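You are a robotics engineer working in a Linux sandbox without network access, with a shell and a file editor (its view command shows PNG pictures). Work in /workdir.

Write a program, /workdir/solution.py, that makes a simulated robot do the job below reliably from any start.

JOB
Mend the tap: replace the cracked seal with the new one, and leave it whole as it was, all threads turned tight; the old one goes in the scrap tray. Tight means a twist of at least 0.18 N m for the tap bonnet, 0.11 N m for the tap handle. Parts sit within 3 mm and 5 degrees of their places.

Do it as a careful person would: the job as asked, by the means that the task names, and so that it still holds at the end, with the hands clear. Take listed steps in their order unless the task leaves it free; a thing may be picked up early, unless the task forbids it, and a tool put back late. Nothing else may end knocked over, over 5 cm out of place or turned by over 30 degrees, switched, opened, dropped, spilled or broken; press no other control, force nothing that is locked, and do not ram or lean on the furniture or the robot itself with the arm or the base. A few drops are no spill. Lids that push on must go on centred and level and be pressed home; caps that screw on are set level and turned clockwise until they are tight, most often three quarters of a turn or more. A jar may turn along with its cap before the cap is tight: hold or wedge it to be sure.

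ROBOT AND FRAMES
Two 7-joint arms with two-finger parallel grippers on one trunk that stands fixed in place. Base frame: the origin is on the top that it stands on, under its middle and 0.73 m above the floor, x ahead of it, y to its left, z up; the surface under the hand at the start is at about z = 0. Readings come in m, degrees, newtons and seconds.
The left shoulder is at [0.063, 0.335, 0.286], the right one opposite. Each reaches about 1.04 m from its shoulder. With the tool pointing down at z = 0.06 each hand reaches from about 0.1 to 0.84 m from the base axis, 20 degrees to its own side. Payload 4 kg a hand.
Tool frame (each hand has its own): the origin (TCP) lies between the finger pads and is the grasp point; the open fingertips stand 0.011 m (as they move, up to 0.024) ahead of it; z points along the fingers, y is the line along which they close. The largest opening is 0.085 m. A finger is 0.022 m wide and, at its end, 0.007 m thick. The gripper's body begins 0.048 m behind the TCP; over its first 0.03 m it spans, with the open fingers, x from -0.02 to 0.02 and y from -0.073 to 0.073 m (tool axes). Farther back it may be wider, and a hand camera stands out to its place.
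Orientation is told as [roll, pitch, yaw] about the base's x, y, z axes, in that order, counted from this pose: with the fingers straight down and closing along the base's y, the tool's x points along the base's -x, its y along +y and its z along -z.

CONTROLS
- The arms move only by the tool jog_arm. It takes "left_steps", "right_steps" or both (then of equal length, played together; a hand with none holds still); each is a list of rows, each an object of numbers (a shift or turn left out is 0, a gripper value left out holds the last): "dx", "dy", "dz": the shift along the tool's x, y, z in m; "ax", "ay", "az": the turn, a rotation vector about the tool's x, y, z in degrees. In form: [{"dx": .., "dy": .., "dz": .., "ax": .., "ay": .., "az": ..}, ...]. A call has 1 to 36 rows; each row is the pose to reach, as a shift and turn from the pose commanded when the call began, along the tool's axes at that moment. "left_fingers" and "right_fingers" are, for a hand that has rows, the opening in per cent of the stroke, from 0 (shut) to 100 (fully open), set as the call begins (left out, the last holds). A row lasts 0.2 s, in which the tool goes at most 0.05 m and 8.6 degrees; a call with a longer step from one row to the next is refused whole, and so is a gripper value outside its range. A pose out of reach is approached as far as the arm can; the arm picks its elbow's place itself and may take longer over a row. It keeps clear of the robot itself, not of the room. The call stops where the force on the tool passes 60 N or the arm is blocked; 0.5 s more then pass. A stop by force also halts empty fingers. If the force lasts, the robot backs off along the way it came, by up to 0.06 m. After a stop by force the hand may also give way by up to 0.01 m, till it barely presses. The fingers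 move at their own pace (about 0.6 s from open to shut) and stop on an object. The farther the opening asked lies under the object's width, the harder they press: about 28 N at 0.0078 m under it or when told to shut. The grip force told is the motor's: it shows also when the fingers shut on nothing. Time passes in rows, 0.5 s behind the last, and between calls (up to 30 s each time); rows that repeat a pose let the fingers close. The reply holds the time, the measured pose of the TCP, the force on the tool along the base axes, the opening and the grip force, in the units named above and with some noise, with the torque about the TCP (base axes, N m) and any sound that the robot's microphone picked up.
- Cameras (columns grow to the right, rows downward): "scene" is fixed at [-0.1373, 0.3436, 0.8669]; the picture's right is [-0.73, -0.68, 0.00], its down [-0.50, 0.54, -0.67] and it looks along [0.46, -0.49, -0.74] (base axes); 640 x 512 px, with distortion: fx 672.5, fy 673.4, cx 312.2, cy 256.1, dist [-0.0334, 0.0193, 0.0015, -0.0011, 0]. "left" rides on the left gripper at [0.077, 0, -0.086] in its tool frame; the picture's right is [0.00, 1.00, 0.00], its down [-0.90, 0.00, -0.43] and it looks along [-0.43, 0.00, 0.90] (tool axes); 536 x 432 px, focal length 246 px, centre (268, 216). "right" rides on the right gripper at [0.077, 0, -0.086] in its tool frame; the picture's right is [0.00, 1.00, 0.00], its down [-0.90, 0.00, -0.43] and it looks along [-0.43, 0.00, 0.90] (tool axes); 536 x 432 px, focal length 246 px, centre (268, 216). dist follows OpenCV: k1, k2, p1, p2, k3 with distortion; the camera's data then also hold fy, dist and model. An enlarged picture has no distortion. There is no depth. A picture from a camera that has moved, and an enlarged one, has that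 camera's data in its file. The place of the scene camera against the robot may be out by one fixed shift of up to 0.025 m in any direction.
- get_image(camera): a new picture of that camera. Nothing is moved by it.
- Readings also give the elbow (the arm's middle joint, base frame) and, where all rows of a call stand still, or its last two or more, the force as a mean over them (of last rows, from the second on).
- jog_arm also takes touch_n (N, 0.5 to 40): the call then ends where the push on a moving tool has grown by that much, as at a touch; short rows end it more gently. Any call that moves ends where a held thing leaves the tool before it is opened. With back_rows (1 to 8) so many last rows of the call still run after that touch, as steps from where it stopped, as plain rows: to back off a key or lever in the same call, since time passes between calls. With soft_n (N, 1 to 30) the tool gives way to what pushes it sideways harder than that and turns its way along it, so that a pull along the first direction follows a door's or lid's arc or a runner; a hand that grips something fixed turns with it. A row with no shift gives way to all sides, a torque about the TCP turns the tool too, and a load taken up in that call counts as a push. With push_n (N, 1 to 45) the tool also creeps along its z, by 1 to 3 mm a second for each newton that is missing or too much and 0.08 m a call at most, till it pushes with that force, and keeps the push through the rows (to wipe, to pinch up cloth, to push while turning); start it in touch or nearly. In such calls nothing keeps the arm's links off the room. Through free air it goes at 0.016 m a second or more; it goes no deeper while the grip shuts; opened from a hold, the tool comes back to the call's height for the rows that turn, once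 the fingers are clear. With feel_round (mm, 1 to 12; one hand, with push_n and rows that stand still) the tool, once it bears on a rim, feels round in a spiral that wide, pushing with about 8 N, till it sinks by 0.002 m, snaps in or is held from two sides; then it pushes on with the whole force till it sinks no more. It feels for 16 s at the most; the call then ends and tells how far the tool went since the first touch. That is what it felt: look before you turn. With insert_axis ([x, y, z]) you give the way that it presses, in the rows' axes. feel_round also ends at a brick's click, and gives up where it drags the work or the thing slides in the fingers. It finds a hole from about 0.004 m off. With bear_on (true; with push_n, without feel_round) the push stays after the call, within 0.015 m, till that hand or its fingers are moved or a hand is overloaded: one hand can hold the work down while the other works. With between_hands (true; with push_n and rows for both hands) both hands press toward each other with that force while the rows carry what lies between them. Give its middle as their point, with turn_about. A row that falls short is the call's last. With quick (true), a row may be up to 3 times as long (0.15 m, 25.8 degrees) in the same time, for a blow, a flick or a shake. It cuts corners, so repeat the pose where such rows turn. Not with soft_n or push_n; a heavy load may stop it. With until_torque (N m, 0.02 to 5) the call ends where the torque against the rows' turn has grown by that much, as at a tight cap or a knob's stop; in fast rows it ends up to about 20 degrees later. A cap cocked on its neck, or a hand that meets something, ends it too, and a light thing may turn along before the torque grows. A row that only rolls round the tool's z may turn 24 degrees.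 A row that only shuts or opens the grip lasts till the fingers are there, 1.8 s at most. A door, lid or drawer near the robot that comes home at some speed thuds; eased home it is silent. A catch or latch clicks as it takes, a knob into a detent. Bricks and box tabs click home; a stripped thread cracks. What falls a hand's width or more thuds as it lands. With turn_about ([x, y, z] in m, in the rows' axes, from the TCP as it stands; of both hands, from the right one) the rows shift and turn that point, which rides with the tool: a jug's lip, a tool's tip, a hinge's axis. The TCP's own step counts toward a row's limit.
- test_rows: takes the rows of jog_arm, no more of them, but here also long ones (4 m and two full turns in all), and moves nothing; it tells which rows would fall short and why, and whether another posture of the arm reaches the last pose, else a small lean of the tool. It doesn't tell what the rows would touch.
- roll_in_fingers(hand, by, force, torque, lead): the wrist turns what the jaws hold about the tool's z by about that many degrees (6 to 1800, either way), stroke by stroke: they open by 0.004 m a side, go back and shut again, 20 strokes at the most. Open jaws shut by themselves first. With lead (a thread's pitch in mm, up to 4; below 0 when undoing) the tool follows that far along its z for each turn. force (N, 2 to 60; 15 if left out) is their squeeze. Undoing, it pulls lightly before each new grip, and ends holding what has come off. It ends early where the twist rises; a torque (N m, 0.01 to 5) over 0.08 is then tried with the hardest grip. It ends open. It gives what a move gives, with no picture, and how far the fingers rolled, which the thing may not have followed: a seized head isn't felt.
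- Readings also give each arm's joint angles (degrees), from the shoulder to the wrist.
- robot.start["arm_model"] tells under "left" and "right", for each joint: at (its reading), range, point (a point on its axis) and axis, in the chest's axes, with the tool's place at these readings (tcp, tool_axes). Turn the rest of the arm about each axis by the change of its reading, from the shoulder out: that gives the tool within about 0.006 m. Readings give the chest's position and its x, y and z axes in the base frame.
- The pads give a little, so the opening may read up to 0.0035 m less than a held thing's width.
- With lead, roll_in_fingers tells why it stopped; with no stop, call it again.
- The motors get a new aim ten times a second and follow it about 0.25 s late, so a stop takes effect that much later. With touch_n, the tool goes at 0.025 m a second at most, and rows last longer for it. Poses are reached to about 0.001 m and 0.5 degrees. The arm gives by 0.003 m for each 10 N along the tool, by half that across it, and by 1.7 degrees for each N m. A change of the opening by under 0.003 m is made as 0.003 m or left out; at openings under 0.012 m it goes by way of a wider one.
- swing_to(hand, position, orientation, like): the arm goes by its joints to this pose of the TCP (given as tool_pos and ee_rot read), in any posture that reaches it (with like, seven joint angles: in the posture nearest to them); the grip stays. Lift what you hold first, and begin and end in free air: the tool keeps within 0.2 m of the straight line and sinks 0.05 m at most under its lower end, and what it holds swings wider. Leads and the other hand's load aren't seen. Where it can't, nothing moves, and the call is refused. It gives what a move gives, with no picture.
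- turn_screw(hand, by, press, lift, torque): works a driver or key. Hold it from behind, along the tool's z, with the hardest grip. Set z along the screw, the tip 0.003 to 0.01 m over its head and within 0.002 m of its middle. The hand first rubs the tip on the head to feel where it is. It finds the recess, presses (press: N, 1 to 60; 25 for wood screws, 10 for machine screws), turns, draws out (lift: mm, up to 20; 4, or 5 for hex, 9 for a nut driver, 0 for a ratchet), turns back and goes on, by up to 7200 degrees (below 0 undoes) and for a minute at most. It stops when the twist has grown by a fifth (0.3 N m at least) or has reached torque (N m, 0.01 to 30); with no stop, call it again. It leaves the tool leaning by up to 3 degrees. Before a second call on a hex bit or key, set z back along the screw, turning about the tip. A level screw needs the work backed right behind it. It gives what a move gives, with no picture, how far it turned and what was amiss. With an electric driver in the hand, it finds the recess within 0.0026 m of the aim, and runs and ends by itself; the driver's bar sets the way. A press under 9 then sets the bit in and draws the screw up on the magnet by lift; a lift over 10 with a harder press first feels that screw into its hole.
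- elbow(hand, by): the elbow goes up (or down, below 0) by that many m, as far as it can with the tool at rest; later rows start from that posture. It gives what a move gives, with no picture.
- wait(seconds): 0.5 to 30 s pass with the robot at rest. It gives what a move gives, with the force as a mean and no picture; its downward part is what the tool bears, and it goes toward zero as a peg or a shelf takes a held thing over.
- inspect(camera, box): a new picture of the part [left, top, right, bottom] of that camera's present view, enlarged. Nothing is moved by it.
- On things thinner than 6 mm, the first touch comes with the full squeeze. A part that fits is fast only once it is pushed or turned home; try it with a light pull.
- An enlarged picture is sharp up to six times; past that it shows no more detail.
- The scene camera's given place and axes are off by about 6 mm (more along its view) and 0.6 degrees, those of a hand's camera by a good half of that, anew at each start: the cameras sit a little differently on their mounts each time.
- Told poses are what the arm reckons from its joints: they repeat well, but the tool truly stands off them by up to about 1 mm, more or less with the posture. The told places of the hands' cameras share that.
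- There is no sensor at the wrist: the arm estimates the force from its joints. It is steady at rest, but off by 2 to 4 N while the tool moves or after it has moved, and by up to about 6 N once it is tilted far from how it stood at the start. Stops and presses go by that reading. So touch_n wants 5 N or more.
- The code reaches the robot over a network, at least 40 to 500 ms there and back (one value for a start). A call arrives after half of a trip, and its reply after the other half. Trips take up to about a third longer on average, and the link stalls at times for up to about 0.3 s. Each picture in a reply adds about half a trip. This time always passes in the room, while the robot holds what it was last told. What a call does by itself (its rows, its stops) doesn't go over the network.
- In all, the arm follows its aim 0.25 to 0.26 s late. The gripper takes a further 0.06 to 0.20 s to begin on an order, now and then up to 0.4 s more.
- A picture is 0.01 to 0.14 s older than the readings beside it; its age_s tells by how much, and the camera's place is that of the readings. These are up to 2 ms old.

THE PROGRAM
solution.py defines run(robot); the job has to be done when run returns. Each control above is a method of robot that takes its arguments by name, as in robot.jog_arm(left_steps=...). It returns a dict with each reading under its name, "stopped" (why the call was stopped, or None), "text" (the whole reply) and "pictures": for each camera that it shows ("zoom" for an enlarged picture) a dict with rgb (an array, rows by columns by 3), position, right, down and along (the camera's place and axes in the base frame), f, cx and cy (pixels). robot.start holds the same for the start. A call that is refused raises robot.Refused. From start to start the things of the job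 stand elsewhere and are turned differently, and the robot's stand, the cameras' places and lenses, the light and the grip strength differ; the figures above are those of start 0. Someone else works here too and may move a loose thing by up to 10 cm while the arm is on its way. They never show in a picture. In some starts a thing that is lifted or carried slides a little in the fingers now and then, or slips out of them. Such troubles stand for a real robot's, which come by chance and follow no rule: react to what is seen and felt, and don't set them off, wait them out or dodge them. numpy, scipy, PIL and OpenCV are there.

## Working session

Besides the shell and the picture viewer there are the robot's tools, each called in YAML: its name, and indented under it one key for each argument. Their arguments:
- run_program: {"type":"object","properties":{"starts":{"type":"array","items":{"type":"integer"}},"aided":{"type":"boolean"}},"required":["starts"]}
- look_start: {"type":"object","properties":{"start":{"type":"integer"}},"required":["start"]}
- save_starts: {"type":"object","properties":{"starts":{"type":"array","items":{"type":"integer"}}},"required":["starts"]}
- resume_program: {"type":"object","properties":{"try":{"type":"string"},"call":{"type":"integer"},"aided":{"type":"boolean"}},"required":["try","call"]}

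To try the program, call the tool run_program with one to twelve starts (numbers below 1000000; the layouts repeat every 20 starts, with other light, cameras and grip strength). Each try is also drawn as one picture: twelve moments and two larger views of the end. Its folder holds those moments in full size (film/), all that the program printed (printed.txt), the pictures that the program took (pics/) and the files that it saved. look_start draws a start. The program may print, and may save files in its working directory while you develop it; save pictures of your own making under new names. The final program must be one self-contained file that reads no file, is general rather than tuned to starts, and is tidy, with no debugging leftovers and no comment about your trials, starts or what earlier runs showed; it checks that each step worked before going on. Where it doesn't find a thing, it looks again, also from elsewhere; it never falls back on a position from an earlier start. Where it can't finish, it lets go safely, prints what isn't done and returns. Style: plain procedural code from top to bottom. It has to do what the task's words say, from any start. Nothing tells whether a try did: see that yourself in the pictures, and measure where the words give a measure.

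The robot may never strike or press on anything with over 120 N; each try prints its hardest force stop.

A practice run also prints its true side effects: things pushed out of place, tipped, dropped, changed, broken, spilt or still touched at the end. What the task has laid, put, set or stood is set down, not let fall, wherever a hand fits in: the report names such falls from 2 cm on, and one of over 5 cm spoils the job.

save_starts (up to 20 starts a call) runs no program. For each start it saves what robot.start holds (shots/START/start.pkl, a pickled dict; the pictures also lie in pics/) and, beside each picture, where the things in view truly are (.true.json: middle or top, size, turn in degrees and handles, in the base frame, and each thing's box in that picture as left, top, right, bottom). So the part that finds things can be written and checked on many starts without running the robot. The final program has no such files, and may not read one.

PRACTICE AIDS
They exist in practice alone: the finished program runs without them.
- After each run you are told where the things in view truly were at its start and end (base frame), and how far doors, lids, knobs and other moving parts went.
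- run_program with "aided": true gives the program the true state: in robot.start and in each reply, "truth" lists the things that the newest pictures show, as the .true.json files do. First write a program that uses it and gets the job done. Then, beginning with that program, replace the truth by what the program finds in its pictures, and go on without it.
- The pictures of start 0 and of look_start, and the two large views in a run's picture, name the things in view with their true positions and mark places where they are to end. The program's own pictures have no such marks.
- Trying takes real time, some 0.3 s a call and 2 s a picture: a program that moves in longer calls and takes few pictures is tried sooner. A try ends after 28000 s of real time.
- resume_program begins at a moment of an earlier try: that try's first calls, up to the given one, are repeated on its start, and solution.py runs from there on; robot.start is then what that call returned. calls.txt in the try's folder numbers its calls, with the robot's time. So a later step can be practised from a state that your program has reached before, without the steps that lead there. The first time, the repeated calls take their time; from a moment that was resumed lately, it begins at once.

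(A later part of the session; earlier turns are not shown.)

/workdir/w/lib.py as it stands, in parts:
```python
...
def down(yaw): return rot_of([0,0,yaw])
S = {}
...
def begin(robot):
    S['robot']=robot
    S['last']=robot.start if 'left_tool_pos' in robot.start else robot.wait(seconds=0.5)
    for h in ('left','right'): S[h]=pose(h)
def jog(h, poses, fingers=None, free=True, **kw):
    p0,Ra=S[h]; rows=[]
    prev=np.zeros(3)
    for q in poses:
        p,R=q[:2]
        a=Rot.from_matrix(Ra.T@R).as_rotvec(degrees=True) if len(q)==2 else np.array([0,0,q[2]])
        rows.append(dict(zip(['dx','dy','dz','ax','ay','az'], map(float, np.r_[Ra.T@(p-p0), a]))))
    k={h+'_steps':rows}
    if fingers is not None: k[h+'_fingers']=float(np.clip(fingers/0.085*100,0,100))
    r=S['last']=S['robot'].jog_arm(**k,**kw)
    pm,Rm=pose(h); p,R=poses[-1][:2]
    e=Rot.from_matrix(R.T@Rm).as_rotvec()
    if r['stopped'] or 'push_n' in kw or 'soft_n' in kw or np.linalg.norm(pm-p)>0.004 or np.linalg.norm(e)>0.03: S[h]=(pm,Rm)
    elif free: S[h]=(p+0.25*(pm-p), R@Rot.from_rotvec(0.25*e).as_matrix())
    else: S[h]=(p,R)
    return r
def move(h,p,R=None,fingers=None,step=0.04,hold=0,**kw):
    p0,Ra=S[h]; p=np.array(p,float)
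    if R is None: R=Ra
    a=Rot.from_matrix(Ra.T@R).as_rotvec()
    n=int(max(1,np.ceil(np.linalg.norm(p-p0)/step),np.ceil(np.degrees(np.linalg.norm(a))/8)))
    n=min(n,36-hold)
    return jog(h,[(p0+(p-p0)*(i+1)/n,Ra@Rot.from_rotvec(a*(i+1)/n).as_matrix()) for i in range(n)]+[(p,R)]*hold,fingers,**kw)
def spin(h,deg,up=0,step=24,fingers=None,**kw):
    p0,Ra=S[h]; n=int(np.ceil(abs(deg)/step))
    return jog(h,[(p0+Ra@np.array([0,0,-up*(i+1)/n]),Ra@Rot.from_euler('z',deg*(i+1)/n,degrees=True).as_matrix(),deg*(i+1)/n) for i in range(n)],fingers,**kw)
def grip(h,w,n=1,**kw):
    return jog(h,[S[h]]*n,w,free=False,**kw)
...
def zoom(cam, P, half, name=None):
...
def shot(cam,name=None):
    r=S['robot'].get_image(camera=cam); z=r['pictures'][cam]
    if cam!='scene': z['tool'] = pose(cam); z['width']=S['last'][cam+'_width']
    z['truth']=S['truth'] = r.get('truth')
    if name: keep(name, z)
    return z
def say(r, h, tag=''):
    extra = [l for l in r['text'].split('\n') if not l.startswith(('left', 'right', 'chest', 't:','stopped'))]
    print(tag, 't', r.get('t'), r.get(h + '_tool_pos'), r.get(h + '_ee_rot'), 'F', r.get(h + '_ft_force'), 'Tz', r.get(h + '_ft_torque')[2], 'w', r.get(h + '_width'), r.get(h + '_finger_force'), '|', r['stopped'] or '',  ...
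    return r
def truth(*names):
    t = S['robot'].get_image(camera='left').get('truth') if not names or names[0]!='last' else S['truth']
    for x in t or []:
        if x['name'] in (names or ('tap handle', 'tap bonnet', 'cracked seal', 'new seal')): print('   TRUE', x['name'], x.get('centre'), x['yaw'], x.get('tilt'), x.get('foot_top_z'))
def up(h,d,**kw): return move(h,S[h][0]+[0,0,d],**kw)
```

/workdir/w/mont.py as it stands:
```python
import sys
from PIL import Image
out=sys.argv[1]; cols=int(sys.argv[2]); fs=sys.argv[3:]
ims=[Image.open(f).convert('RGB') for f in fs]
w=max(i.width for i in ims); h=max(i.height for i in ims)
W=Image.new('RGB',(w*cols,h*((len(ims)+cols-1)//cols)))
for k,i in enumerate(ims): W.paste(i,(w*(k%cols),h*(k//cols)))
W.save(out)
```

```bash
cd /workdir; tail -4 runs/007*/calls.txt; cat > w/e7.py <<'EOF'
def run(robot):
    begin(robot); h='left'
    T=np.array([0.32,0.13,0])
    move(h,T+[0,0,0.1068],down(180),free=False)
    for i in range(14):
        grip(h,0.046); spin(h,180)
        grip(h,0.025)
        r=spin(h,-180,up=0.00075,until_torque=0.5,free=False)
        if r['stopped']: say(r,h,'turn')
        z0=S[h][0].copy(); zm=r['left_tool_pos'][2]
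        r=up(h,0.003,step=0.0015,free=False)
        print(i, r['left_tool_pos'][2], round(r['left_tool_pos'][2]-zm,4), r['left_ft_force'])
        if i%2: truth('tap bonnet')
        if r['left_tool_pos'][2]-zm>0.0018: break
        move(h,z0,free=False)
    say(up(h,0.05,step=0.005,touch_n=8),h,'lift')
    zoom(h,T+[0,0,0.13],70,'held1'); truth()
    spin(h,180)
    B=np.array([0.30,0.26,0])
    move(h,B+[0,0,0.16],down(0)); move(h,B+[0,0,0.04],down(0)); zoom(h,B+[0,0,0.03],70,'held2'); truth('last','tap bonnet')
    say(up(h,-0.03,step=0.003,touch_n=6),h,'down'); truth('tap bonnet')
    grip(h,0.055); move(h,B+[0,0,0.08],down(0)); zoom(h,B+[0,0,0.012],45,'bon_table'); truth('last','tap bonnet')
    move(h,B+[0,0,0.17],down(0)); move(h,T+[0,0,0.17],down(0)); zoom(h,T+[0,0,0.10],45,'old0'); 
    say(move(h,T+[0,0,0.114],down(0),fingers=0.035),h); zoom(h,T+[0,0,0.10],60,'old1'); 
    say(grip(h,0.012),h,'grip'); zoom(h,T+[0,0,0.10],60,'old2');
    for i in range(4):
        say(up(h,0.002,step=0.001,free=False,hold=2),h,'pull'); truth('cracked seal')
EOF
cat w/lib.py w/e7.py > solution.py
```

```text
106 175.6 s jog_arm
107 176.6 s jog_arm
108 176.7 s inspect
109 176.9 s get_image
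```

resume_program:
  try: "007_start0"
  call: 107
  aided: true

```text
start 0: the program ran to its end; ended at 252 s after 59 calls; force stops 0; side effects: drip worn is still touched; picture: runs/008_start0/film.png
truly, at the start (base frame, m): new seal middle [0.259, 0.038, 0.006], turned -177.0 degrees; tap bonnet middle [0.32, 0.13, 0.089], turned -90.0 degrees; tap handle middle [0.32, 0.13, 0.154], turned -90.0 degrees; drip scrap top [0.244, -0.181, 0.004], turned -76.0 degrees; leaflet middle [0.535, -0.191, 0.133], turned -84.0 degrees; handle rest middle [0.338, -0.011, 0.017], turned -69.0 degrees; scrap tray middle [0.244, -0.181, 0.013], turned -76.0 degrees
truly, at the end (base frame, m): new seal middle [0.259, 0.038, 0.006], turned -177.0 degrees; tap bonnet middle [0.298, 0.261, 0.012], turned -92.0 degrees; tap handle middle [0.338, -0.009, 0.06], turned 98.0 degrees; cracked seal middle [0.32, 0.131, 0.101], turned -90.0 degrees; drip scrap top [0.244, -0.181, 0.004], turned -76.0 degrees; handle rest middle [0.338, -0.01, 0.017], turned -70.0 degrees; scrap tray middle [0.244, -0.181, 0.013], turned -76.0 degrees; leaflet middle [0.535, -0.191, 0.133], turned -84.0 degrees
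0 0.1075 0.0 [-2.6, -2.0, -8.7]
1 0.1081 0.0001 [-2.3, -2.5, -9.4]
   TRUE tap bonnet [0.32, 0.13, 0.092] -91.0 0 [0.081, 0.104]
2 0.1088 0.0001 [-0.7, -0.9, -11.8]
3 0.11 0.0001 [-1.1, -1.9, -9.3]
   TRUE tap bonnet [0.32, 0.13, 0.094] -92.0 0 [0.082, 0.105]
4 0.1133 0.0031 [-3.1, -1.0, -2.4]
lift t 229.1 [0.3206, 0.1299, 0.1636] [-0.1, 0.2, 179.9] F [-1.6, 1.7, -1.2] Tz -0.07 w 0.0347 25.3 |  
   TRUE new seal [0.259, 0.038, 0.006] -177.0 0 [0.0, 0.011]
   TRUE tap bonnet [0.321, 0.13, 0.147] 88.0 0 [0.135, 0.158]
   TRUE tap handle [0.338, -0.009, 0.06] 98.0 0 [0.02, 0.099]
   TRUE cracked seal [0.32, 0.13, 0.092] -90.0 0 [0.086, 0.097]
   TRUE tap bonnet [0.299, 0.261, 0.023] -92.0 0 [0.011, 0.035]
down t 236.7 [0.2999, 0.2597, 0.0284] [0.1, 0.3, 0.0] F [-2.6, -0.4, 0.2] Tz -0.03 w 0.0347 25.0 | stopped in row 6 (left hand): the force on the tool changed by as much as was asked; the commanded pose now lies on the row's line, as far along as the tool got 
   TRUE tap bonnet [0.298, 0.261, 0.012] -92.0 0 [0.0, 0.023]
   TRUE tap bonnet [0.298, 0.261, 0.012] -92.0 0 [0.0, 0.023]
 t 242.8 [0.3196, 0.1298, 0.1136] [-0.1, 0.0, 0.0] F [-1.5, 0.4, -1.7] Tz -0.13 w 0.0353 0.1 |  
grip t 244.7 [0.3196, 0.1297, 0.114] [-0.2, -0.2, 0.0] F [-1.7, -0.1, -2.2] Tz -0.18 w 0.0207 27.4 |  
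pull t 246.5 [0.3197, 0.1296, 0.1158] [-0.2, -0.2, 0.0] F [-1.6, 0.4, -1.6] Tz -0.11 w 0.0207 27.5 |  
   TRUE cracked seal [0.32, 0.131, 0.095] -90.0 0 [0.089, 0.1]
pull t 248.2 [0.3195, 0.1296, 0.1177] [-0.2, -0.2, 0.0] F [-2.8, -0.2, -1.0] Tz -0.12 w 0.0207 27.6 |  
   TRUE cracked seal [0.32, 0.131, 0.097] -90.0 0 [0.091, 0.102]
pull t 249.9 [0.3194, 0.1296, 0.1201] [-0.2, -0.2, 0.0] F [-2.2, 0.6, -0.3] Tz -0.15 w 0.0207 27.4 |  
   TRUE cracked seal [0.32, 0.131, 0.099] -90.0 0 [0.093, 0.104]
pull t 251.6 [0.3196, 0.1297, 0.1219] [-0.2, -0.2, 0.0] F [-1.6, 0.5, -1.6] Tz -0.24 w 0.0207 27.6 |  
   TRUE cracked seal [0.32, 0.131, 0.101] -90.0 0 [0.095, 0.106]
```

```bash
cd /workdir/runs; python3 ../w/mont.py ../w/m.png 3 007*/{held0,peg0,stud0,stud90,stud180,bon1}.png 008*/{held1,held2,bon_table,old0,old1,old2}.png
```

```text
(no output)
```

View /workdir/w/m.png

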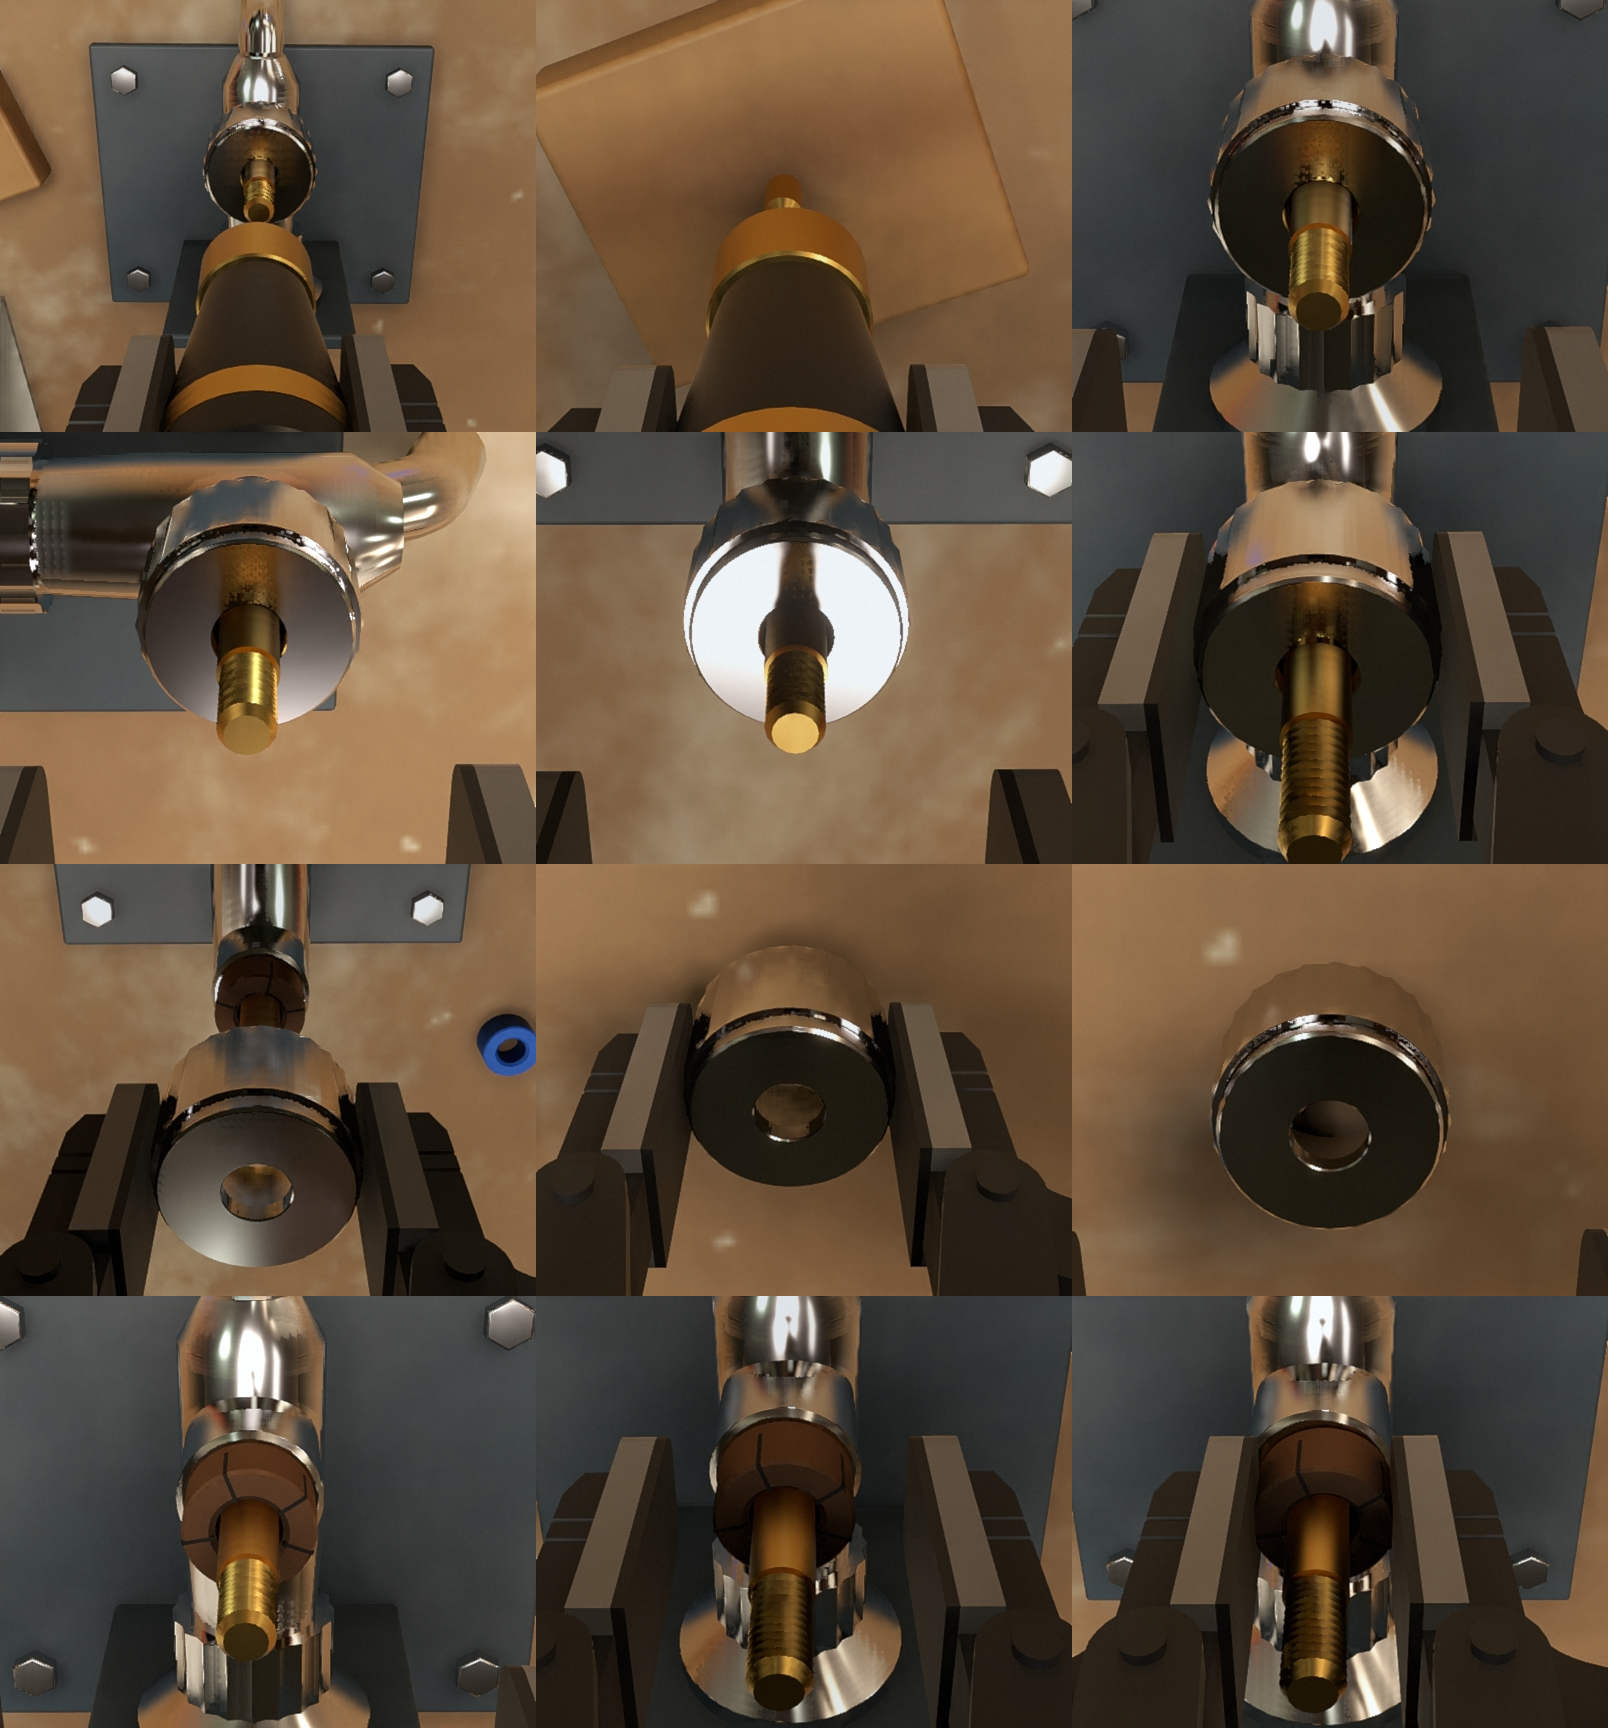

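```bash
cd /workdir; tail -2 runs/008*/calls.txt; cat > w/e8.py <<'EOF'
def run(robot):
    begin(robot); h='left'
    T=np.array([0.32,0.13,0]); N=np.array([0.259,0.038,0]); Y=np.array([0.244,-0.181,0]); B=np.array([0.2995,0.260,0])
    say(move(h,T+[0,0,0.18],down(0),step=0.006,touch_n=8),h,'lift')
    move('right',[0.25,-0.45,0.42],down(0))
    move(h,Y+[0,0,0.18],down(0)); shot(h,'tray0'); move(h,Y+[0,0,0.045],down(0))
    say(up(h,-0.03,step=0.003,touch_n=6),h,'down'); truth('cracked seal')
    grip(h,0.032); move(h,Y+[0,0,0.18],down(0)); shot(h,'tray1')
    move(h,N+[0,0,0.18],down(0)); move(h,N+[0,0,0.07],down(0)); zoom(h,N+[0,0,0.01],40,'new0')
    move(h,N+[0,0,0.04],down(0),fingers=0.034)
    say(up(h,-0.03,step=0.003,touch_n=6),h,'table')
    say(move(h,N+[0,0,0.027],down(0)),h); say(grip(h,0.012),h)
    move(h,N+[0,0,0.17],down(0)); zoom(h,S[h][0]+[0,0,-0.02],45,'new1'); truth('last','new seal')
    move(h,T+[0,0,0.17],down(0));zoom(h,T+[0,0,0.135],60,'new2'); truth('last','new seal')
    say(move(h,T+[0,0,0.10],down(0),step=0.003,touch_n=6),h,'insert'); zoom(h,T+[0,0,0.10],60,'new3'); truth('last','new seal')
    say(up(h,-0.003,step=0.001,hold=2,free=False),h,'push'); truth('new seal')
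    grip(h,0.034); move(h,T+[0,0,0.17],down(0)); zoom(h,T+[0,0,0.10],45,'new4'); truth('last','new seal')
    move(h,B+[0,0,0.17],down(0),fingers=0.055); move(h,B+[0,0,0.0284],down(0)); say(grip(h,0.025),h)
    move(h,B+[0,0,0.17],down(0)); move(h,T+[0,0,0.17],down(0)); move(h,T+[0,0,0.17],down(180)); truth('tap bonnet')
    say(move(h,T+[0,0,0.10],down(180),step=0.003,touch_n=6),h,'insert'); truth('tap bonnet')
    for i in range(10):
        r=say(spin(h,180,up=-0.00075,step=12,until_torque=0.25,free=False),h,'turn'); truth('tap bonnet')
        if r['stopped']: break
        grip(h,0.046); spin(h,-180); grip(h,0.025)
EOF
cat w/lib.py w/e8.py > solution.py
```

```text
165 251.6 s jog_arm
166 251.6 s get_image
```

resume_program:
  try: "008_start0"
  call: 165
  aided: true

```text
start 0: the program ran to its end; ended at 316 s after 49 calls; force stops 0; side effects: none; picture: runs/009_start0/film.png
truly, at the start (base frame, m): new seal middle [0.259, 0.038, 0.006], turned -177.0 degrees; tap bonnet middle [0.32, 0.13, 0.089], turned -90.0 degrees; tap handle middle [0.32, 0.13, 0.154], turned -90.0 degrees; drip scrap top [0.244, -0.181, 0.004], turned -76.0 degrees; leaflet middle [0.535, -0.191, 0.133], turned -84.0 degrees; handle rest middle [0.338, -0.011, 0.017], turned -69.0 degrees; scrap tray middle [0.244, -0.181, 0.013], turned -76.0 degrees
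truly, at the end (base frame, m): new seal middle [0.32, 0.129, 0.092], turned -177.0 degrees; tap bonnet middle [0.318, 0.13, 0.118], turned 143.0 degrees; tap handle middle [0.338, -0.009, 0.06], turned 98.0 degrees; cracked seal middle [0.245, -0.179, 0.01], turned -90.0 degrees; drip scrap top [0.244, -0.181, 0.004], turned -76.0 degrees; handle rest middle [0.338, -0.01, 0.017], turned -70.0 degrees; scrap tray middle [0.244, -0.181, 0.013], turned -76.0 degrees; leaflet middle [0.535, -0.191, 0.133], turned -84.0 degrees
lift t 254.4 [0.3199, 0.1303, 0.1799] [0.1, 0.2, 0.1] F [-1.6, -0.2, -1.4] Tz -0.14 w 0.0207 27.7 |  
down t 262.0 [0.244, -0.1805, 0.0314] [0.0, 0.0, 0.0] F [-2.0, 0.3, -0.1] Tz 0.09 w 0.0207 27.3 | stopped in row 7 (left hand): the force on the tool changed by as much as was asked; the commanded pose now lies on the row's line, as far along as the tool got 
   TRUE cracked seal [0.245, -0.179, 0.01] -90.0 1 [0.004, 0.015]
table t 271.9 [0.259, 0.0367, 0.0244] [-0.2, -0.1, -0.2] F [-1.7, 0.1, 2.8] Tz 0.11 w 0.0244 0.3 | stopped in row 8 (left hand): the force on the tool changed by as much as was asked; the commanded pose now lies on the row's line, as far along as the tool got 
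 t 272.6 [0.2589, 0.0399, 0.0261] [0.3, 0.2, 0.3] F [-2.0, 0.5, -1.0] Tz 0.05 w 0.0344 0.0 |  
 t 274.3 [0.2591, 0.0398, 0.0262] [0.3, 0.2, 0.4] F [-1.4, 0.4, -1.2] Tz -0.11 w 0.0185 15.9 |  
   TRUE new seal [0.259, 0.04, 0.151] -176.0 5 [0.145, 0.158]
   TRUE new seal [0.32, 0.131, 0.152] -177.0 6 [0.146, 0.159]
insert t 282.2 [0.3207, 0.1293, 0.1109] [0.0, 0.0, -0.1] F [0.6, -0.9, -2.0] Tz -0.15 w 0.0216 28.1 | stopped in row 22 (left hand): the force on the tool changed by as much as was asked; the commanded pose now lies on the row's line, as far along as the tool got 
   TRUE new seal [0.32, 0.13, 0.094] -177.0 4 [0.087, 0.1]
push t 284.2 [0.3208, 0.1294, 0.1105] [-0.2, -0.1, -0.1] F [0.7, -1.5, 3.3] Tz -0.15 w 0.0216 27.8 |  
   TRUE new seal [0.32, 0.13, 0.093] -177.0 4 [0.087, 0.099]
   TRUE new seal [0.32, 0.129, 0.092] -177.0 0 [0.086, 0.097]
 t 291.1 [0.2989, 0.2609, 0.0294] [-0.1, 0.1, 0.4] F [-3.4, 0.2, 0.5] Tz -0.04 w 0.0347 25.6 |  
   TRUE tap bonnet [0.319, 0.131, 0.152] 148.0 1 [0.14, 0.164]
insert t 298.8 [0.3175, 0.1297, 0.1687] [0.2, 0.3, -120.5] F [-2.5, 0.1, -1.6] Tz -0.11 w 0.0347 26.0 |  
   TRUE tap bonnet [0.317, 0.131, 0.151] 147.0 1 [0.139, 0.163]
turn t 299.7 [0.3166, 0.1293, 0.1679] [0.2, 0.3, -121.0] F [-0.5, -1.5, -2.5] Tz -0.21 w 0.0347 25.6 |  
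   TRUE tap bonnet [0.316, 0.131, 0.15] 147.0 1 [0.138, 0.162]
turn t 310.1 [0.3163, 0.1299, 0.1675] [0.5, 0.3, -121.0] F [-2.1, -1.9, -1.4] Tz -0.23 w 0.0252 0.1 |  
   TRUE tap bonnet [0.318, 0.13, 0.118] 143.0 41 [0.094, 0.142]
turn t 316.2 [0.3163, 0.1298, 0.1673] [-0.2, -0.5, 33.1] F [-1.1, 0.4, -1.3] Tz -0.11 w 0.0252 0.1 | stopped in row 3 (left hand): the torque grew by the amount asked; the commanded pose is now the measured one 
   TRUE tap bonnet [0.318, 0.13, 0.118] 143.0 41 [0.094, 0.142]
```

```bash
cd /workdir; cat runs/009*/printed.txt | cut -c1-220
```

```text
lift t 254.4 [0.3199, 0.1303, 0.1799] [0.1, 0.2, 0.1] F [-1.6, -0.2, -1.4] Tz -0.14 w 0.0207 27.7 |  
down t 262.0 [0.244, -0.1805, 0.0314] [0.0, 0.0, 0.0] F [-2.0, 0.3, -0.1] Tz 0.09 w 0.0207 27.3 | stopped in row 7 (left hand): the force on the tool changed by as much as was asked; the commanded pose now lies on the ro
   TRUE cracked seal [0.245, -0.179, 0.01] -90.0 1 [0.004, 0.015]
table t 271.9 [0.259, 0.0367, 0.0244] [-0.2, -0.1, -0.2] F [-1.7, 0.1, 2.8] Tz 0.11 w 0.0244 0.3 | stopped in row 8 (left hand): the force on the tool changed by as much as was asked; the commanded pose now lies on the r
 t 272.6 [0.2589, 0.0399, 0.0261] [0.3, 0.2, 0.3] F [-2.0, 0.5, -1.0] Tz 0.05 w 0.0344 0.0 |  
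 t 274.3 [0.2591, 0.0398, 0.0262] [0.3, 0.2, 0.4] F [-1.4, 0.4, -1.2] Tz -0.11 w 0.0185 15.9 |  
   TRUE new seal [0.259, 0.04, 0.151] -176.0 5 [0.145, 0.158]
   TRUE new seal [0.32, 0.131, 0.152] -177.0 6 [0.146, 0.159]
insert t 282.2 [0.3207, 0.1293, 0.1109] [0.0, 0.0, -0.1] F [0.6, -0.9, -2.0] Tz -0.15 w 0.0216 28.1 | stopped in row 22 (left hand): the force on the tool changed by as much as was asked; the commanded pose now lies on t
   TRUE new seal [0.32, 0.13, 0.094] -177.0 4 [0.087, 0.1]
push t 284.2 [0.3208, 0.1294, 0.1105] [-0.2, -0.1, -0.1] F [0.7, -1.5, 3.3] Tz -0.15 w 0.0216 27.8 |  
   TRUE new seal [0.32, 0.13, 0.093] -177.0 4 [0.087, 0.099]
   TRUE new seal [0.32, 0.129, 0.092] -177.0 0 [0.086, 0.097]
 t 291.1 [0.2989, 0.2609, 0.0294] [-0.1, 0.1, 0.4] F [-3.4, 0.2, 0.5] Tz -0.04 w 0.0347 25.6 |  
   TRUE tap bonnet [0.319, 0.131, 0.152] 148.0 1 [0.14, 0.164]
insert t 298.8 [0.3175, 0.1297, 0.1687] [0.2, 0.3, -120.5] F [-2.5, 0.1, -1.6] Tz -0.11 w 0.0347 26.0 |  
   TRUE tap bonnet [0.317, 0.131, 0.151] 147.0 1 [0.139, 0.163]
turn t 299.7 [0.3166, 0.1293, 0.1679] [0.2, 0.3, -121.0] F [-0.5, -1.5, -2.5] Tz -0.21 w 0.0347 25.6 |  
   TRUE tap bonnet [0.316, 0.131, 0.15] 147.0 1 [0.138, 0.162]
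turn t 310.1 [0.3163, 0.1299, 0.1675] [0.5, 0.3, -121.0] F [-2.1, -1.9, -1.4] Tz -0.23 w 0.0252 0.1 |  
   TRUE tap bonnet [0.318, 0.13, 0.118] 143.0 41 [0.094, 0.142]
turn t 316.2 [0.3163, 0.1298, 0.1673] [-0.2, -0.5, 33.1] F [-1.1, 0.4, -1.3] Tz -0.11 w 0.0252 0.1 | stopped in row 3 (left hand): the torque grew by the amount asked; the commanded pose is now the measured one 
   TRUE tap bonnet [0.318, 0.13, 0.118] 143.0 41 [0.094, 0.142]
```

```bash
cd /workdir; tail -22 runs/009*/calls.txt | tr '\n' ';'; python3 - <<'EOF'
s=open('/workdir/w/lib.py').read()
s=s.replace("""    if r['stopped'] or 'push_n'""","""    if r['stopped'] and "row's line" in r['stopped']:
        d=p-p0; d/=np.linalg.norm(d); S[h]=(p0+d*((pm-p0)@d),Ra)
    elif r['stopped'] or 'push_n'""")
s=s.replace("r['stopped'] or '', extra","(r['stopped'] or '')[:70], extra")
open('/workdir/w/lib.py','w').write(s)
EOF
cat > w/e9.py <<'EOF'
def run(robot):
    begin(robot); h='left'
    T=np.array([0.32,0.13,0])
    say(move(h,T+[0,0,0.17],down(0)),h); say(spin(h,-180),h); say(move(h,T+[0,0,0.16],down(180)),h); truth('tap bonnet')
    say(move(h,T+[0,0,0.10],down(180),step=0.003,touch_n=6),h,'insert'); truth('tap bonnet')
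    for i in range(10):
        r=say(spin(h,180,up=-0.00075,step=12,until_torque=0.25,free=False),h,'turn'); truth('tap bonnet')
        if r['stopped']: break
        grip(h,0.046); spin(h,-180); grip(h,0.025)
    say(robot.wait(seconds=1),h,'wait')
EOF
cat w/lib.py w/e9.py > solution.py
```

```text
193 286.9 s inspect;194 288.4 s jog_arm;195 289.9 s jog_arm;196 291.1 s jog_arm;197 292.5 s jog_arm;198 293.9 s jog_arm;199 297.7 s jog_arm;200 297.8 s get_image;201 298.8 s jog_arm;202 298.9 s get_image;203 299.7 s jog_arm;204 299.7 s get_image;205 300.9 s jog_arm;206 303.7 s jog_arm;207 304.8 s jog_arm;208 310.1 s jog_arm;209 310.2 s get_image;210 311.2 s jog_arm;211 313.9 s jog_arm;212 314.9 s jog_arm;213 316.2 s jog_arm;214 316.3 s get_image;
```

resume_program:
  try: "009_start0"
  call: 198
  aided: true

```text
start 0: the program ran to its end; ended at 308 s after 9 calls; force stops 0; side effects: drip bonnet is still touched; picture: runs/010_start0/film.png
truly, at the start (base frame, m): new seal middle [0.259, 0.038, 0.006], turned -177.0 degrees; tap bonnet middle [0.32, 0.13, 0.089], turned -90.0 degrees; tap handle middle [0.32, 0.13, 0.154], turned -90.0 degrees; drip scrap top [0.244, -0.181, 0.004], turned -76.0 degrees; leaflet middle [0.535, -0.191, 0.133], turned -84.0 degrees; handle rest middle [0.338, -0.011, 0.017], turned -69.0 degrees; scrap tray middle [0.244, -0.181, 0.013], turned -76.0 degrees
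truly, at the end (base frame, m): tap bonnet middle [0.32, 0.13, 0.093], turned -17.0 degrees; tap handle middle [0.338, -0.009, 0.06], turned 98.0 degrees; cracked seal middle [0.245, -0.179, 0.01], turned -90.0 degrees; drip scrap top [0.244, -0.181, 0.004], turned -76.0 degrees; handle rest middle [0.338, -0.01, 0.017], turned -70.0 degrees; scrap tray middle [0.244, -0.181, 0.013], turned -76.0 degrees; leaflet middle [0.535, -0.191, 0.133], turned -84.0 degrees
 t 294.6 [0.3199, 0.1309, 0.1699] [-0.3, -0.2, 0.0] F [-1.6, -1.0, -2.7] Tz -0.26 w 0.0347 26.1 |  
 t 297.4 [0.3196, 0.1308, 0.17] [0.3, 0.2, -180.0] F [-1.5, -0.2, -2.0] Tz -0.21 w 0.0347 25.6 |  
 t 298.2 [0.3196, 0.1304, 0.1593] [0.1, 0.2, -179.8] F [-2.0, -0.6, -1.2] Tz -0.13 w 0.0347 25.6 |  
   TRUE tap bonnet [0.319, 0.131, 0.142] 88.0 0 [0.13, 0.154]
insert t 302.5 [0.3204, 0.1298, 0.1114] [0.2, 0.2, -179.7] F [-0.6, -0.3, -1.1] Tz -0.19 w 0.0347 25.5 | stopped in row 18 (left hand): the force on the tool changed by as muc 
   TRUE tap bonnet [0.32, 0.13, 0.094] 88.0 0 [0.082, 0.105]
turn t 306.2 [0.3204, 0.1292, 0.111] [-0.1, 0.2, 75.5] F [-2.0, 0.9, -1.1] Tz -0.02 w 0.0347 25.9 | stopped in row 10 (left hand): the torque grew by the amount asked; th 
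   TRUE tap bonnet [0.32, 0.13, 0.093] -17.0 0 [0.082, 0.105]
wait t 307.9 [0.3205, 0.1292, 0.111] [-0.1, 0.2, 75.6] F [-2.3, 1.7, -0.7] Tz -0.03 w 0.0347 25.3 |
```

```bash
cd /workdir; tail -3 runs/010*/calls.txt
```

```text
205 306.2 s jog_arm
206 306.3 s get_image
207 307.9 s wait
```

```bash
cd /workdir; cat > w/e10.py <<'EOF'
def run(robot):
    begin(robot); h='left'
    T=np.array([0.32,0.13,0])
    grip(h,0.046); move(h,T+[0,0,0.1105],down(75.5)); spin(h,-104.5); grip(h,0.025)
    for i in range(10):
        r=say(spin(h,180,up=-0.00075,step=24,until_torque=0.45,free=False),h,'turn'); truth('tap bonnet')
        if r['stopped']: break
        grip(h,0.046); spin(h,-180); grip(h,0.025)
    say(robot.wait(seconds=1),h,'wait')
    say(grip(h,0.046),h,'open'); say(robot.wait(seconds=1),h,'wait'); truth('tap bonnet')
    yaw=S['last']['left_ee_rot'][2]
    p=S[h][0]; move(h,T+[0,0,p[2]],down(yaw)); spin(h,-(90-yaw))
    say(grip(h,0.025),h,'grip'); say(robot.wait(seconds=1),h,'wait')
    for i in range(10):
        say(spin(h,1,free=False),h,'nudge')
    truth('tap bonnet')
    for i in range(3):
        say(spin(h,10,step=2,free=False),h,'more'); truth('tap bonnet')
EOF
cat w/lib.py w/e10.py > solution.py
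```

```text
(no output)
```

resume_program:
  try: "010_start0"
  call: 207
  aided: true

```text
start 0: the program ran to its end; ended at 378 s after 56 calls; force stops 0; side effects: drip bonnet is still touched; picture: runs/011_start0/film.png
truly, at the start (base frame, m): new seal middle [0.259, 0.038, 0.006], turned -177.0 degrees; tap bonnet middle [0.32, 0.13, 0.089], turned -90.0 degrees; tap handle middle [0.32, 0.13, 0.154], turned -90.0 degrees; drip scrap top [0.244, -0.181, 0.004], turned -76.0 degrees; leaflet middle [0.535, -0.191, 0.133], turned -84.0 degrees; handle rest middle [0.338, -0.011, 0.017], turned -69.0 degrees; scrap tray middle [0.244, -0.181, 0.013], turned -76.0 degrees
truly, at the end (base frame, m): tap bonnet middle [0.32, 0.13, 0.089], turned 69.0 degrees; tap handle middle [0.338, -0.009, 0.06], turned 98.0 degrees; cracked seal middle [0.245, -0.179, 0.01], turned -90.0 degrees; drip scrap top [0.244, -0.181, 0.004], turned -76.0 degrees; handle rest middle [0.338, -0.01, 0.017], turned -70.0 degrees; scrap tray middle [0.244, -0.181, 0.013], turned -76.0 degrees; leaflet middle [0.535, -0.191, 0.133], turned -84.0 degrees
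 -0.4, -0.5] F [-0.3, -3.1, -1.6] Tz 0.02 w 0.0336 27.5 |  
   TRUE tap bonnet [0.32, 0.13, 0.09] 165.0 0 [0.078, 0.101]
turn t 355.6 [0.3208, 0.1307, 0.1055] [-0.1, 0.0, 81.3] F [0.0, -0.6, -0.1] Tz 0.01 w 0.0344 23.1 | stopped in row 6 (left hand): the torque grew by the amount asked; the 
   TRUE tap bonnet [0.32, 0.13, 0.089] 72.0 0 [0.078, 0.101]
wait t 357.3 [0.3208, 0.1308, 0.1055] [-0.2, 0.0, 81.6] F [0.4, -0.5, 0.0] Tz 0.18 w 0.0344 24.1 |  
open t 359.0 [0.3209, 0.1307, 0.1066] [-0.2, 0.0, 81.6] F [-1.3, 0.4, -0.9] Tz 0.01 w 0.0459 0.1 |  
wait t 360.5 [0.3208, 0.1308, 0.1065] [-0.2, 0.0, 81.6] F [-1.1, 0.2, -0.9] Tz 0.01 w 0.0459 0.1 |  
   TRUE tap bonnet [0.32, 0.13, 0.089] 72.0 0 [0.078, 0.101]
grip t 363.2 [0.3206, 0.1296, 0.1062] [-0.2, 0.0, 90.2] F [-1.9, 0.1, -0.7] Tz -0.1 w 0.0344 24.8 |  
wait t 364.8 [0.3206, 0.1296, 0.1062] [-0.2, 0.0, 90.0] F [-2.3, 0.2, -0.8] Tz -0.17 w 0.0344 24.7 |  
nudge t 365.6 [0.3206, 0.1297, 0.1062] [-0.2, 0.0, 89.4] F [-2.3, -0.3, -0.4] Tz -0.12 w 0.0339 24.8 |  
nudge t 366.3 [0.3207, 0.1297, 0.1062] [-0.2, 0.0, 88.4] F [-1.7, -0.4, -0.4] Tz -0.01 w 0.0339 23.9 |  
nudge t 367.1 [0.3207, 0.1298, 0.1062] [-0.2, 0.0, 87.8] F [-1.3, -0.2, 0.7] Tz 0.19 w 0.0339 23.5 |  
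nudge t 367.9 [0.3207, 0.1298, 0.1062] [-0.2, 0.1, 86.9] F [-1.9, 0.0, -0.7] Tz 0.34 w 0.0339 23.9 |  
nudge t 368.6 [0.3207, 0.13, 0.1062] [-0.2, 0.1, 85.7] F [0.0, 0.8, -1.2] Tz 0.19 w 0.0339 24.4 |  
nudge t 369.4 [0.3207, 0.13, 0.1062] [-0.2, 0.1, 85.0] F [-1.3, -0.3, -1.9] Tz 0.53 w 0.0339 23.3 |  
nudge t 370.1 [0.3207, 0.1301, 0.1062] [-0.2, 0.1, 84.3] F [-2.4, -0.8, -1.2] Tz 0.48 w 0.0339 23.8 |  
nudge t 370.9 [0.3206, 0.13, 0.1061] [-0.2, 0.0, 83.4] F [0.2, 1.3, -1.8] Tz 0.46 w 0.0339 23.1 |  
nudge t 371.7 [0.3205, 0.1296, 0.1061] [-0.3, 0.0, 81.9] F [-0.3, 1.7, -0.3] Tz 0.43 w 0.0339 24.0 |  
nudge t 372.4 [0.3205, 0.1296, 0.1061] [-0.3, 0.0, 81.1] F [-2.2, 1.4, 0.3] Tz 0.22 w 0.0344 24.7 |  
   TRUE tap bonnet [0.32, 0.13, 0.089] 70.0 0 [0.078, 0.101]
more t 374.1 [0.3206, 0.1297, 0.1061] [-0.3, -0.1, 71.0] F [1.3, 1.1, -2.7] Tz 0.26 w 0.0347 25.8 |  
   TRUE tap bonnet [0.32, 0.13, 0.089] 70.0 0 [0.078, 0.101]
more t 375.8 [0.3206, 0.1295, 0.1061] [-0.3, -0.1, 60.6] F [-1.2, 1.2, -0.4] Tz 0.06 w 0.0344 25.3 |  
   TRUE tap bonnet [0.32, 0.13, 0.089] 70.0 0 [0.078, 0.101]
more t 377.4 [0.321, 0.1299, 0.1062] [-0.3, -0.2, 51.0] F [0.8, 0.9, -0.1] Tz 0.37 w 0.0344 24.6 |  
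   TRUE tap bonnet [0.32, 0.13, 0.089] 69.0 0 [0.078, 0.101]
```

```bash
cd /workdir; cat runs/011*/printed.txt | cut -c1-200 | head -22
```

```text
turn t 315.4 [0.3209, 0.1288, 0.1092] [-0.4, -0.6, -0.3] F [-1.2, -2.7, -2.1] Tz -0.02 w 0.0339 23.0 |  
   TRUE tap bonnet [0.32, 0.13, 0.092] 164.0 0 [0.081, 0.104]
turn t 323.3 [0.321, 0.1288, 0.1091] [-0.4, -0.4, -0.4] F [0.7, -3.2, 0.0] Tz -0.04 w 0.0336 22.1 |  
   TRUE tap bonnet [0.32, 0.13, 0.092] -16.0 0 [0.08, 0.103]
turn t 331.2 [0.3203, 0.1288, 0.1084] [-0.4, -0.1, -0.3] F [-1.6, -1.7, -0.9] Tz -0.08 w 0.0336 22.6 |  
   TRUE tap bonnet [0.32, 0.13, 0.091] 165.0 0 [0.079, 0.103]
turn t 339.0 [0.3205, 0.1288, 0.1073] [-0.2, -0.1, -0.4] F [-1.4, -1.5, -0.1] Tz -0.15 w 0.0336 22.6 |  
   TRUE tap bonnet [0.32, 0.13, 0.09] -15.0 0 [0.079, 0.102]
turn t 347.3 [0.3209, 0.1287, 0.1066] [-0.3, -0.4, -0.5] F [-0.3, -3.1, -1.6] Tz 0.02 w 0.0336 27.5 |  
   TRUE tap bonnet [0.32, 0.13, 0.09] 165.0 0 [0.078, 0.101]
turn t 355.6 [0.3208, 0.1307, 0.1055] [-0.1, 0.0, 81.3] F [0.0, -0.6, -0.1] Tz 0.01 w 0.0344 23.1 | stopped in row 6 (left hand): the torque grew by the amount asked; the 
   TRUE tap bonnet [0.32, 0.13, 0.089] 72.0 0 [0.078, 0.101]
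wait t 357.3 [0.3208, 0.1308, 0.1055] [-0.2, 0.0, 81.6] F [0.4, -0.5, 0.0] Tz 0.18 w 0.0344 24.1 |  
open t 359.0 [0.3209, 0.1307, 0.1066] [-0.2, 0.0, 81.6] F [-1.3, 0.4, -0.9] Tz 0.01 w 0.0459 0.1 |  
wait t 360.5 [0.3208, 0.1308, 0.1065] [-0.2, 0.0, 81.6] F [-1.1, 0.2, -0.9] Tz 0.01 w 0.0459 0.1 |  
   TRUE tap bonnet [0.32, 0.13, 0.089] 72.0 0 [0.078, 0.101]
grip t 363.2 [0.3206, 0.1296, 0.1062] [-0.2, 0.0, 90.2] F [-1.9, 0.1, -0.7] Tz -0.1 w 0.0344 24.8 |  
wait t 364.8 [0.3206, 0.1296, 0.1062] [-0.2, 0.0, 90.0] F [-2.3, 0.2, -0.8] Tz -0.17 w 0.0344 24.7 |  
nudge t 365.6 [0.3206, 0.1297, 0.1062] [-0.2, 0.0, 89.4] F [-2.3, -0.3, -0.4] Tz -0.12 w 0.0339 24.8 |  
nudge t 366.3 [0.3207, 0.1297, 0.1062] [-0.2, 0.0, 88.4] F [-1.7, -0.4, -0.4] Tz -0.01 w 0.0339 23.9 |  
nudge t 367.1 [0.3207, 0.1298, 0.1062] [-0.2, 0.0, 87.8] F [-1.3, -0.2, 0.7] Tz 0.19 w 0.0339 23.5 |  
nudge t 367.9 [0.3207, 0.1298, 0.1062] [-0.2, 0.1, 86.9] F [-1.9, 0.0, -0.7] Tz 0.34 w 0.0339 23.9 |  
```

```bash
cd /workdir; tail -1 runs/011*/calls.txt; cat > w/e11.py <<'EOF'
def run(robot):
    begin(robot); h='left'
    T=np.array([0.32,0.13,0]); P=np.array([0.338,-0.0105,0])
    grip(h,0.046); move(h,T+[0,0,0.20],down(51)); move(h,P+[0,0,0.20],down(0)); move(h,P+[0,0,0.15],down(0)); zoom(h,P+[0,0,0.09],60,'hrest')
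    move(h,P+[0,0,0.085],down(0)); say(grip(h,0.02),h,'grip')
    move(h,P+[0,0,0.22],down(0),step=0.02); move(h,T+[0,0,0.22],down(0)); spin(h,-180); move(h,T+[0,0,0.205],down(180)); truth('tap handle'); zoom(h,T+[0,0,0.14],60,'hheld')
    say(move(h,T+[0,0,0.175],down(180),step=0.003,touch_n=6),h,'insert'); truth('tap handle')
    for i in range(16):
        r=spin(h,180,up=-0.000625,step=24,until_torque=0.45,free=False)
        if r['stopped'] or i%4==0: say(r,h,'turn%d'%i); truth('tap handle')
        if r['stopped']: break
        grip(h,0.042); spin(h,-180); grip(h,0.022)
    say(robot.wait(seconds=1),h,'wait')
    say(grip(h,0.046),h,'open'); truth('tap handle')
    yaw=S['last']['left_ee_rot'][2]
    p=S[h][0]; move(h,T+[0,0,p[2]],down(yaw)); spin(h,-(90-yaw%360))
    say(grip(h,0.0,n=3),h,'grip'); say(robot.wait(seconds=1),h,'wait')
    for i in range(6):
        say(spin(h,1.5,free=False),h,'nudge')
    truth('tap handle')
    for i in range(2):
        say(spin(h,20,step=4,free=False),h,'more'); truth('tap handle')
    grip(h,0.046); move(h,T+[0,0,0.25],down(45))
EOF
cat w/lib.py w/e11.py > solution.py
```

```text
263 377.5 s get_image
```

resume_program:
  try: "011_start0"
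  call: 262
  aided: true

```text
start 0: the program ran to its end; ended at 518 s after 88 calls; force stops 0; side effects: none; picture: runs/012_start0/film.png
truly, at the start (base frame, m): new seal middle [0.259, 0.038, 0.006], turned -177.0 degrees; tap bonnet middle [0.32, 0.13, 0.089], turned -90.0 degrees; tap handle middle [0.32, 0.13, 0.154], turned -90.0 degrees; drip scrap top [0.244, -0.181, 0.004], turned -76.0 degrees; leaflet middle [0.535, -0.191, 0.133], turned -84.0 degrees; handle rest middle [0.338, -0.011, 0.017], turned -69.0 degrees; scrap tray middle [0.244, -0.181, 0.013], turned -76.0 degrees
truly, at the end (base frame, m): new seal middle [0.32, 0.129, 0.091], turned -177.0 degrees; tap bonnet middle [0.32, 0.13, 0.089], turned 69.0 degrees; tap handle middle [0.32, 0.13, 0.154], turned -82.0 degrees; cracked seal middle [0.245, -0.179, 0.01], turned -90.0 degrees; drip scrap top [0.244, -0.181, 0.004], turned -76.0 degrees; handle rest middle [0.338, -0.01, 0.017], turned -70.0 degrees; scrap tray middle [0.244, -0.181, 0.013], turned -76.0 degrees; leaflet middle [0.535, -0.191, 0.133], turned -84.0 degrees
RUE tap handle [0.318, 0.13, 0.18] -81.0 0 [0.14, 0.219]
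insert t 395.3 [0.3211, 0.1301, 0.1855] [0.1, 0.3, 180.0] F [-1.0, 0.1, 0.4] Tz -0.07 w 0.0305 26.1 | stopped in row 9 (left hand): the force on the tool changed by as much 
   TRUE tap handle [0.32, 0.13, 0.161] -81.0 0 [0.122, 0.201]
turn0 t 398.3 [0.3196, 0.1292, 0.1851] [-0.2, -0.2, -0.1] F [-2.7, -0.9, -0.4] Tz -0.25 w 0.0305 26.2 |  
   TRUE tap handle [0.32, 0.13, 0.16] 99.0 0 [0.121, 0.2]
turn4 t 433.2 [0.3207, 0.1291, 0.1828] [-0.2, -0.2, -0.3] F [1.0, -1.2, -0.2] Tz -0.06 w 0.0305 27.3 |  
   TRUE tap handle [0.32, 0.13, 0.158] 98.0 0 [0.118, 0.197]
turn8 t 467.8 [0.3206, 0.129, 0.1807] [-0.3, -0.3, -0.2] F [-0.3, -1.2, -1.4] Tz -0.24 w 0.0305 27.1 |  
   TRUE tap handle [0.32, 0.13, 0.155] 98.0 0 [0.116, 0.195]
turn12 t 499.6 [0.3208, 0.1299, 0.1784] [0.1, -0.3, 176.0] F [-0.2, -0.1, -1.4] Tz -0.17 w 0.0305 27.7 | stopped in row 2 (left hand): the torque grew by the amount asked; the 
   TRUE tap handle [0.32, 0.13, 0.154] -74.0 0 [0.114, 0.193]
wait t 501.3 [0.3208, 0.1299, 0.1784] [0.1, -0.2, 176.0] F [0.5, -0.5, -1.5] Tz -0.14 w 0.0305 28.0 |  
open t 502.2 [0.3207, 0.1299, 0.1784] [0.1, -0.3, 176.0] F [-1.4, 0.4, -0.1] Tz 0.12 w 0.0465 0.0 |  
   TRUE tap handle [0.32, 0.13, 0.154] -74.0 0 [0.114, 0.193]
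grip t 506.3 [0.3204, 0.1301, 0.179] [-0.3, -0.1, 90.0] F [1.3, 1.2, -1.4] Tz -0.24 w 0.0305 28.1 |  
wait t 507.9 [0.3204, 0.1301, 0.179] [-0.3, -0.1, 90.0] F [1.3, 1.2, -1.4] Tz -0.25 w 0.0305 27.9 |  
nudge t 508.6 [0.3204, 0.1301, 0.179] [-0.4, 0.0, 89.4] F [2.0, 0.6, -1.0] Tz 0.08 w 0.0305 28.2 |  
nudge t 509.4 [0.3204, 0.1301, 0.179] [-0.4, -0.1, 87.8] F [1.6, -0.7, 0.2] Tz 0.09 w 0.0305 27.9 |  
nudge t 510.2 [0.3204, 0.1301, 0.179] [-0.4, -0.1, 86.1] F [2.2, 0.2, 0.0] Tz -0.04 w 0.0305 27.5 |  
nudge t 510.9 [0.3204, 0.1301, 0.179] [-0.4, -0.1, 84.5] F [3.0, 0.3, -0.3] Tz -0.07 w 0.0305 28.1 |  
nudge t 511.7 [0.3205, 0.1301, 0.179] [-0.4, -0.1, 83.0] F [2.1, -0.8, -0.8] Tz 0.09 w 0.0305 27.8 |  
nudge t 512.5 [0.3205, 0.1301, 0.179] [-0.4, -0.1, 81.9] F [2.5, -0.3, 0.1] Tz 0.05 w 0.0305 27.8 |  
   TRUE tap handle [0.32, 0.13, 0.154] -82.0 0 [0.114, 0.193]
more t 514.1 [0.3209, 0.1304, 0.1789] [-0.3, -0.2, 62.5] F [2.1, -0.1, -1.0] Tz 0.5 w 0.03 28.0 |  
   TRUE tap handle [0.32, 0.13, 0.154] -82.0 0 [0.114, 0.193]
more t 515.8 [0.3202, 0.1291, 0.1791] [-0.3, -0.4, 42.4] F [0.9, -0.7, -1.6] Tz 0.47 w 0.03 27.8 |  
   TRUE tap handle [0.32, 0.13, 0.154] -82.0 0 [0.114, 0.193]
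```

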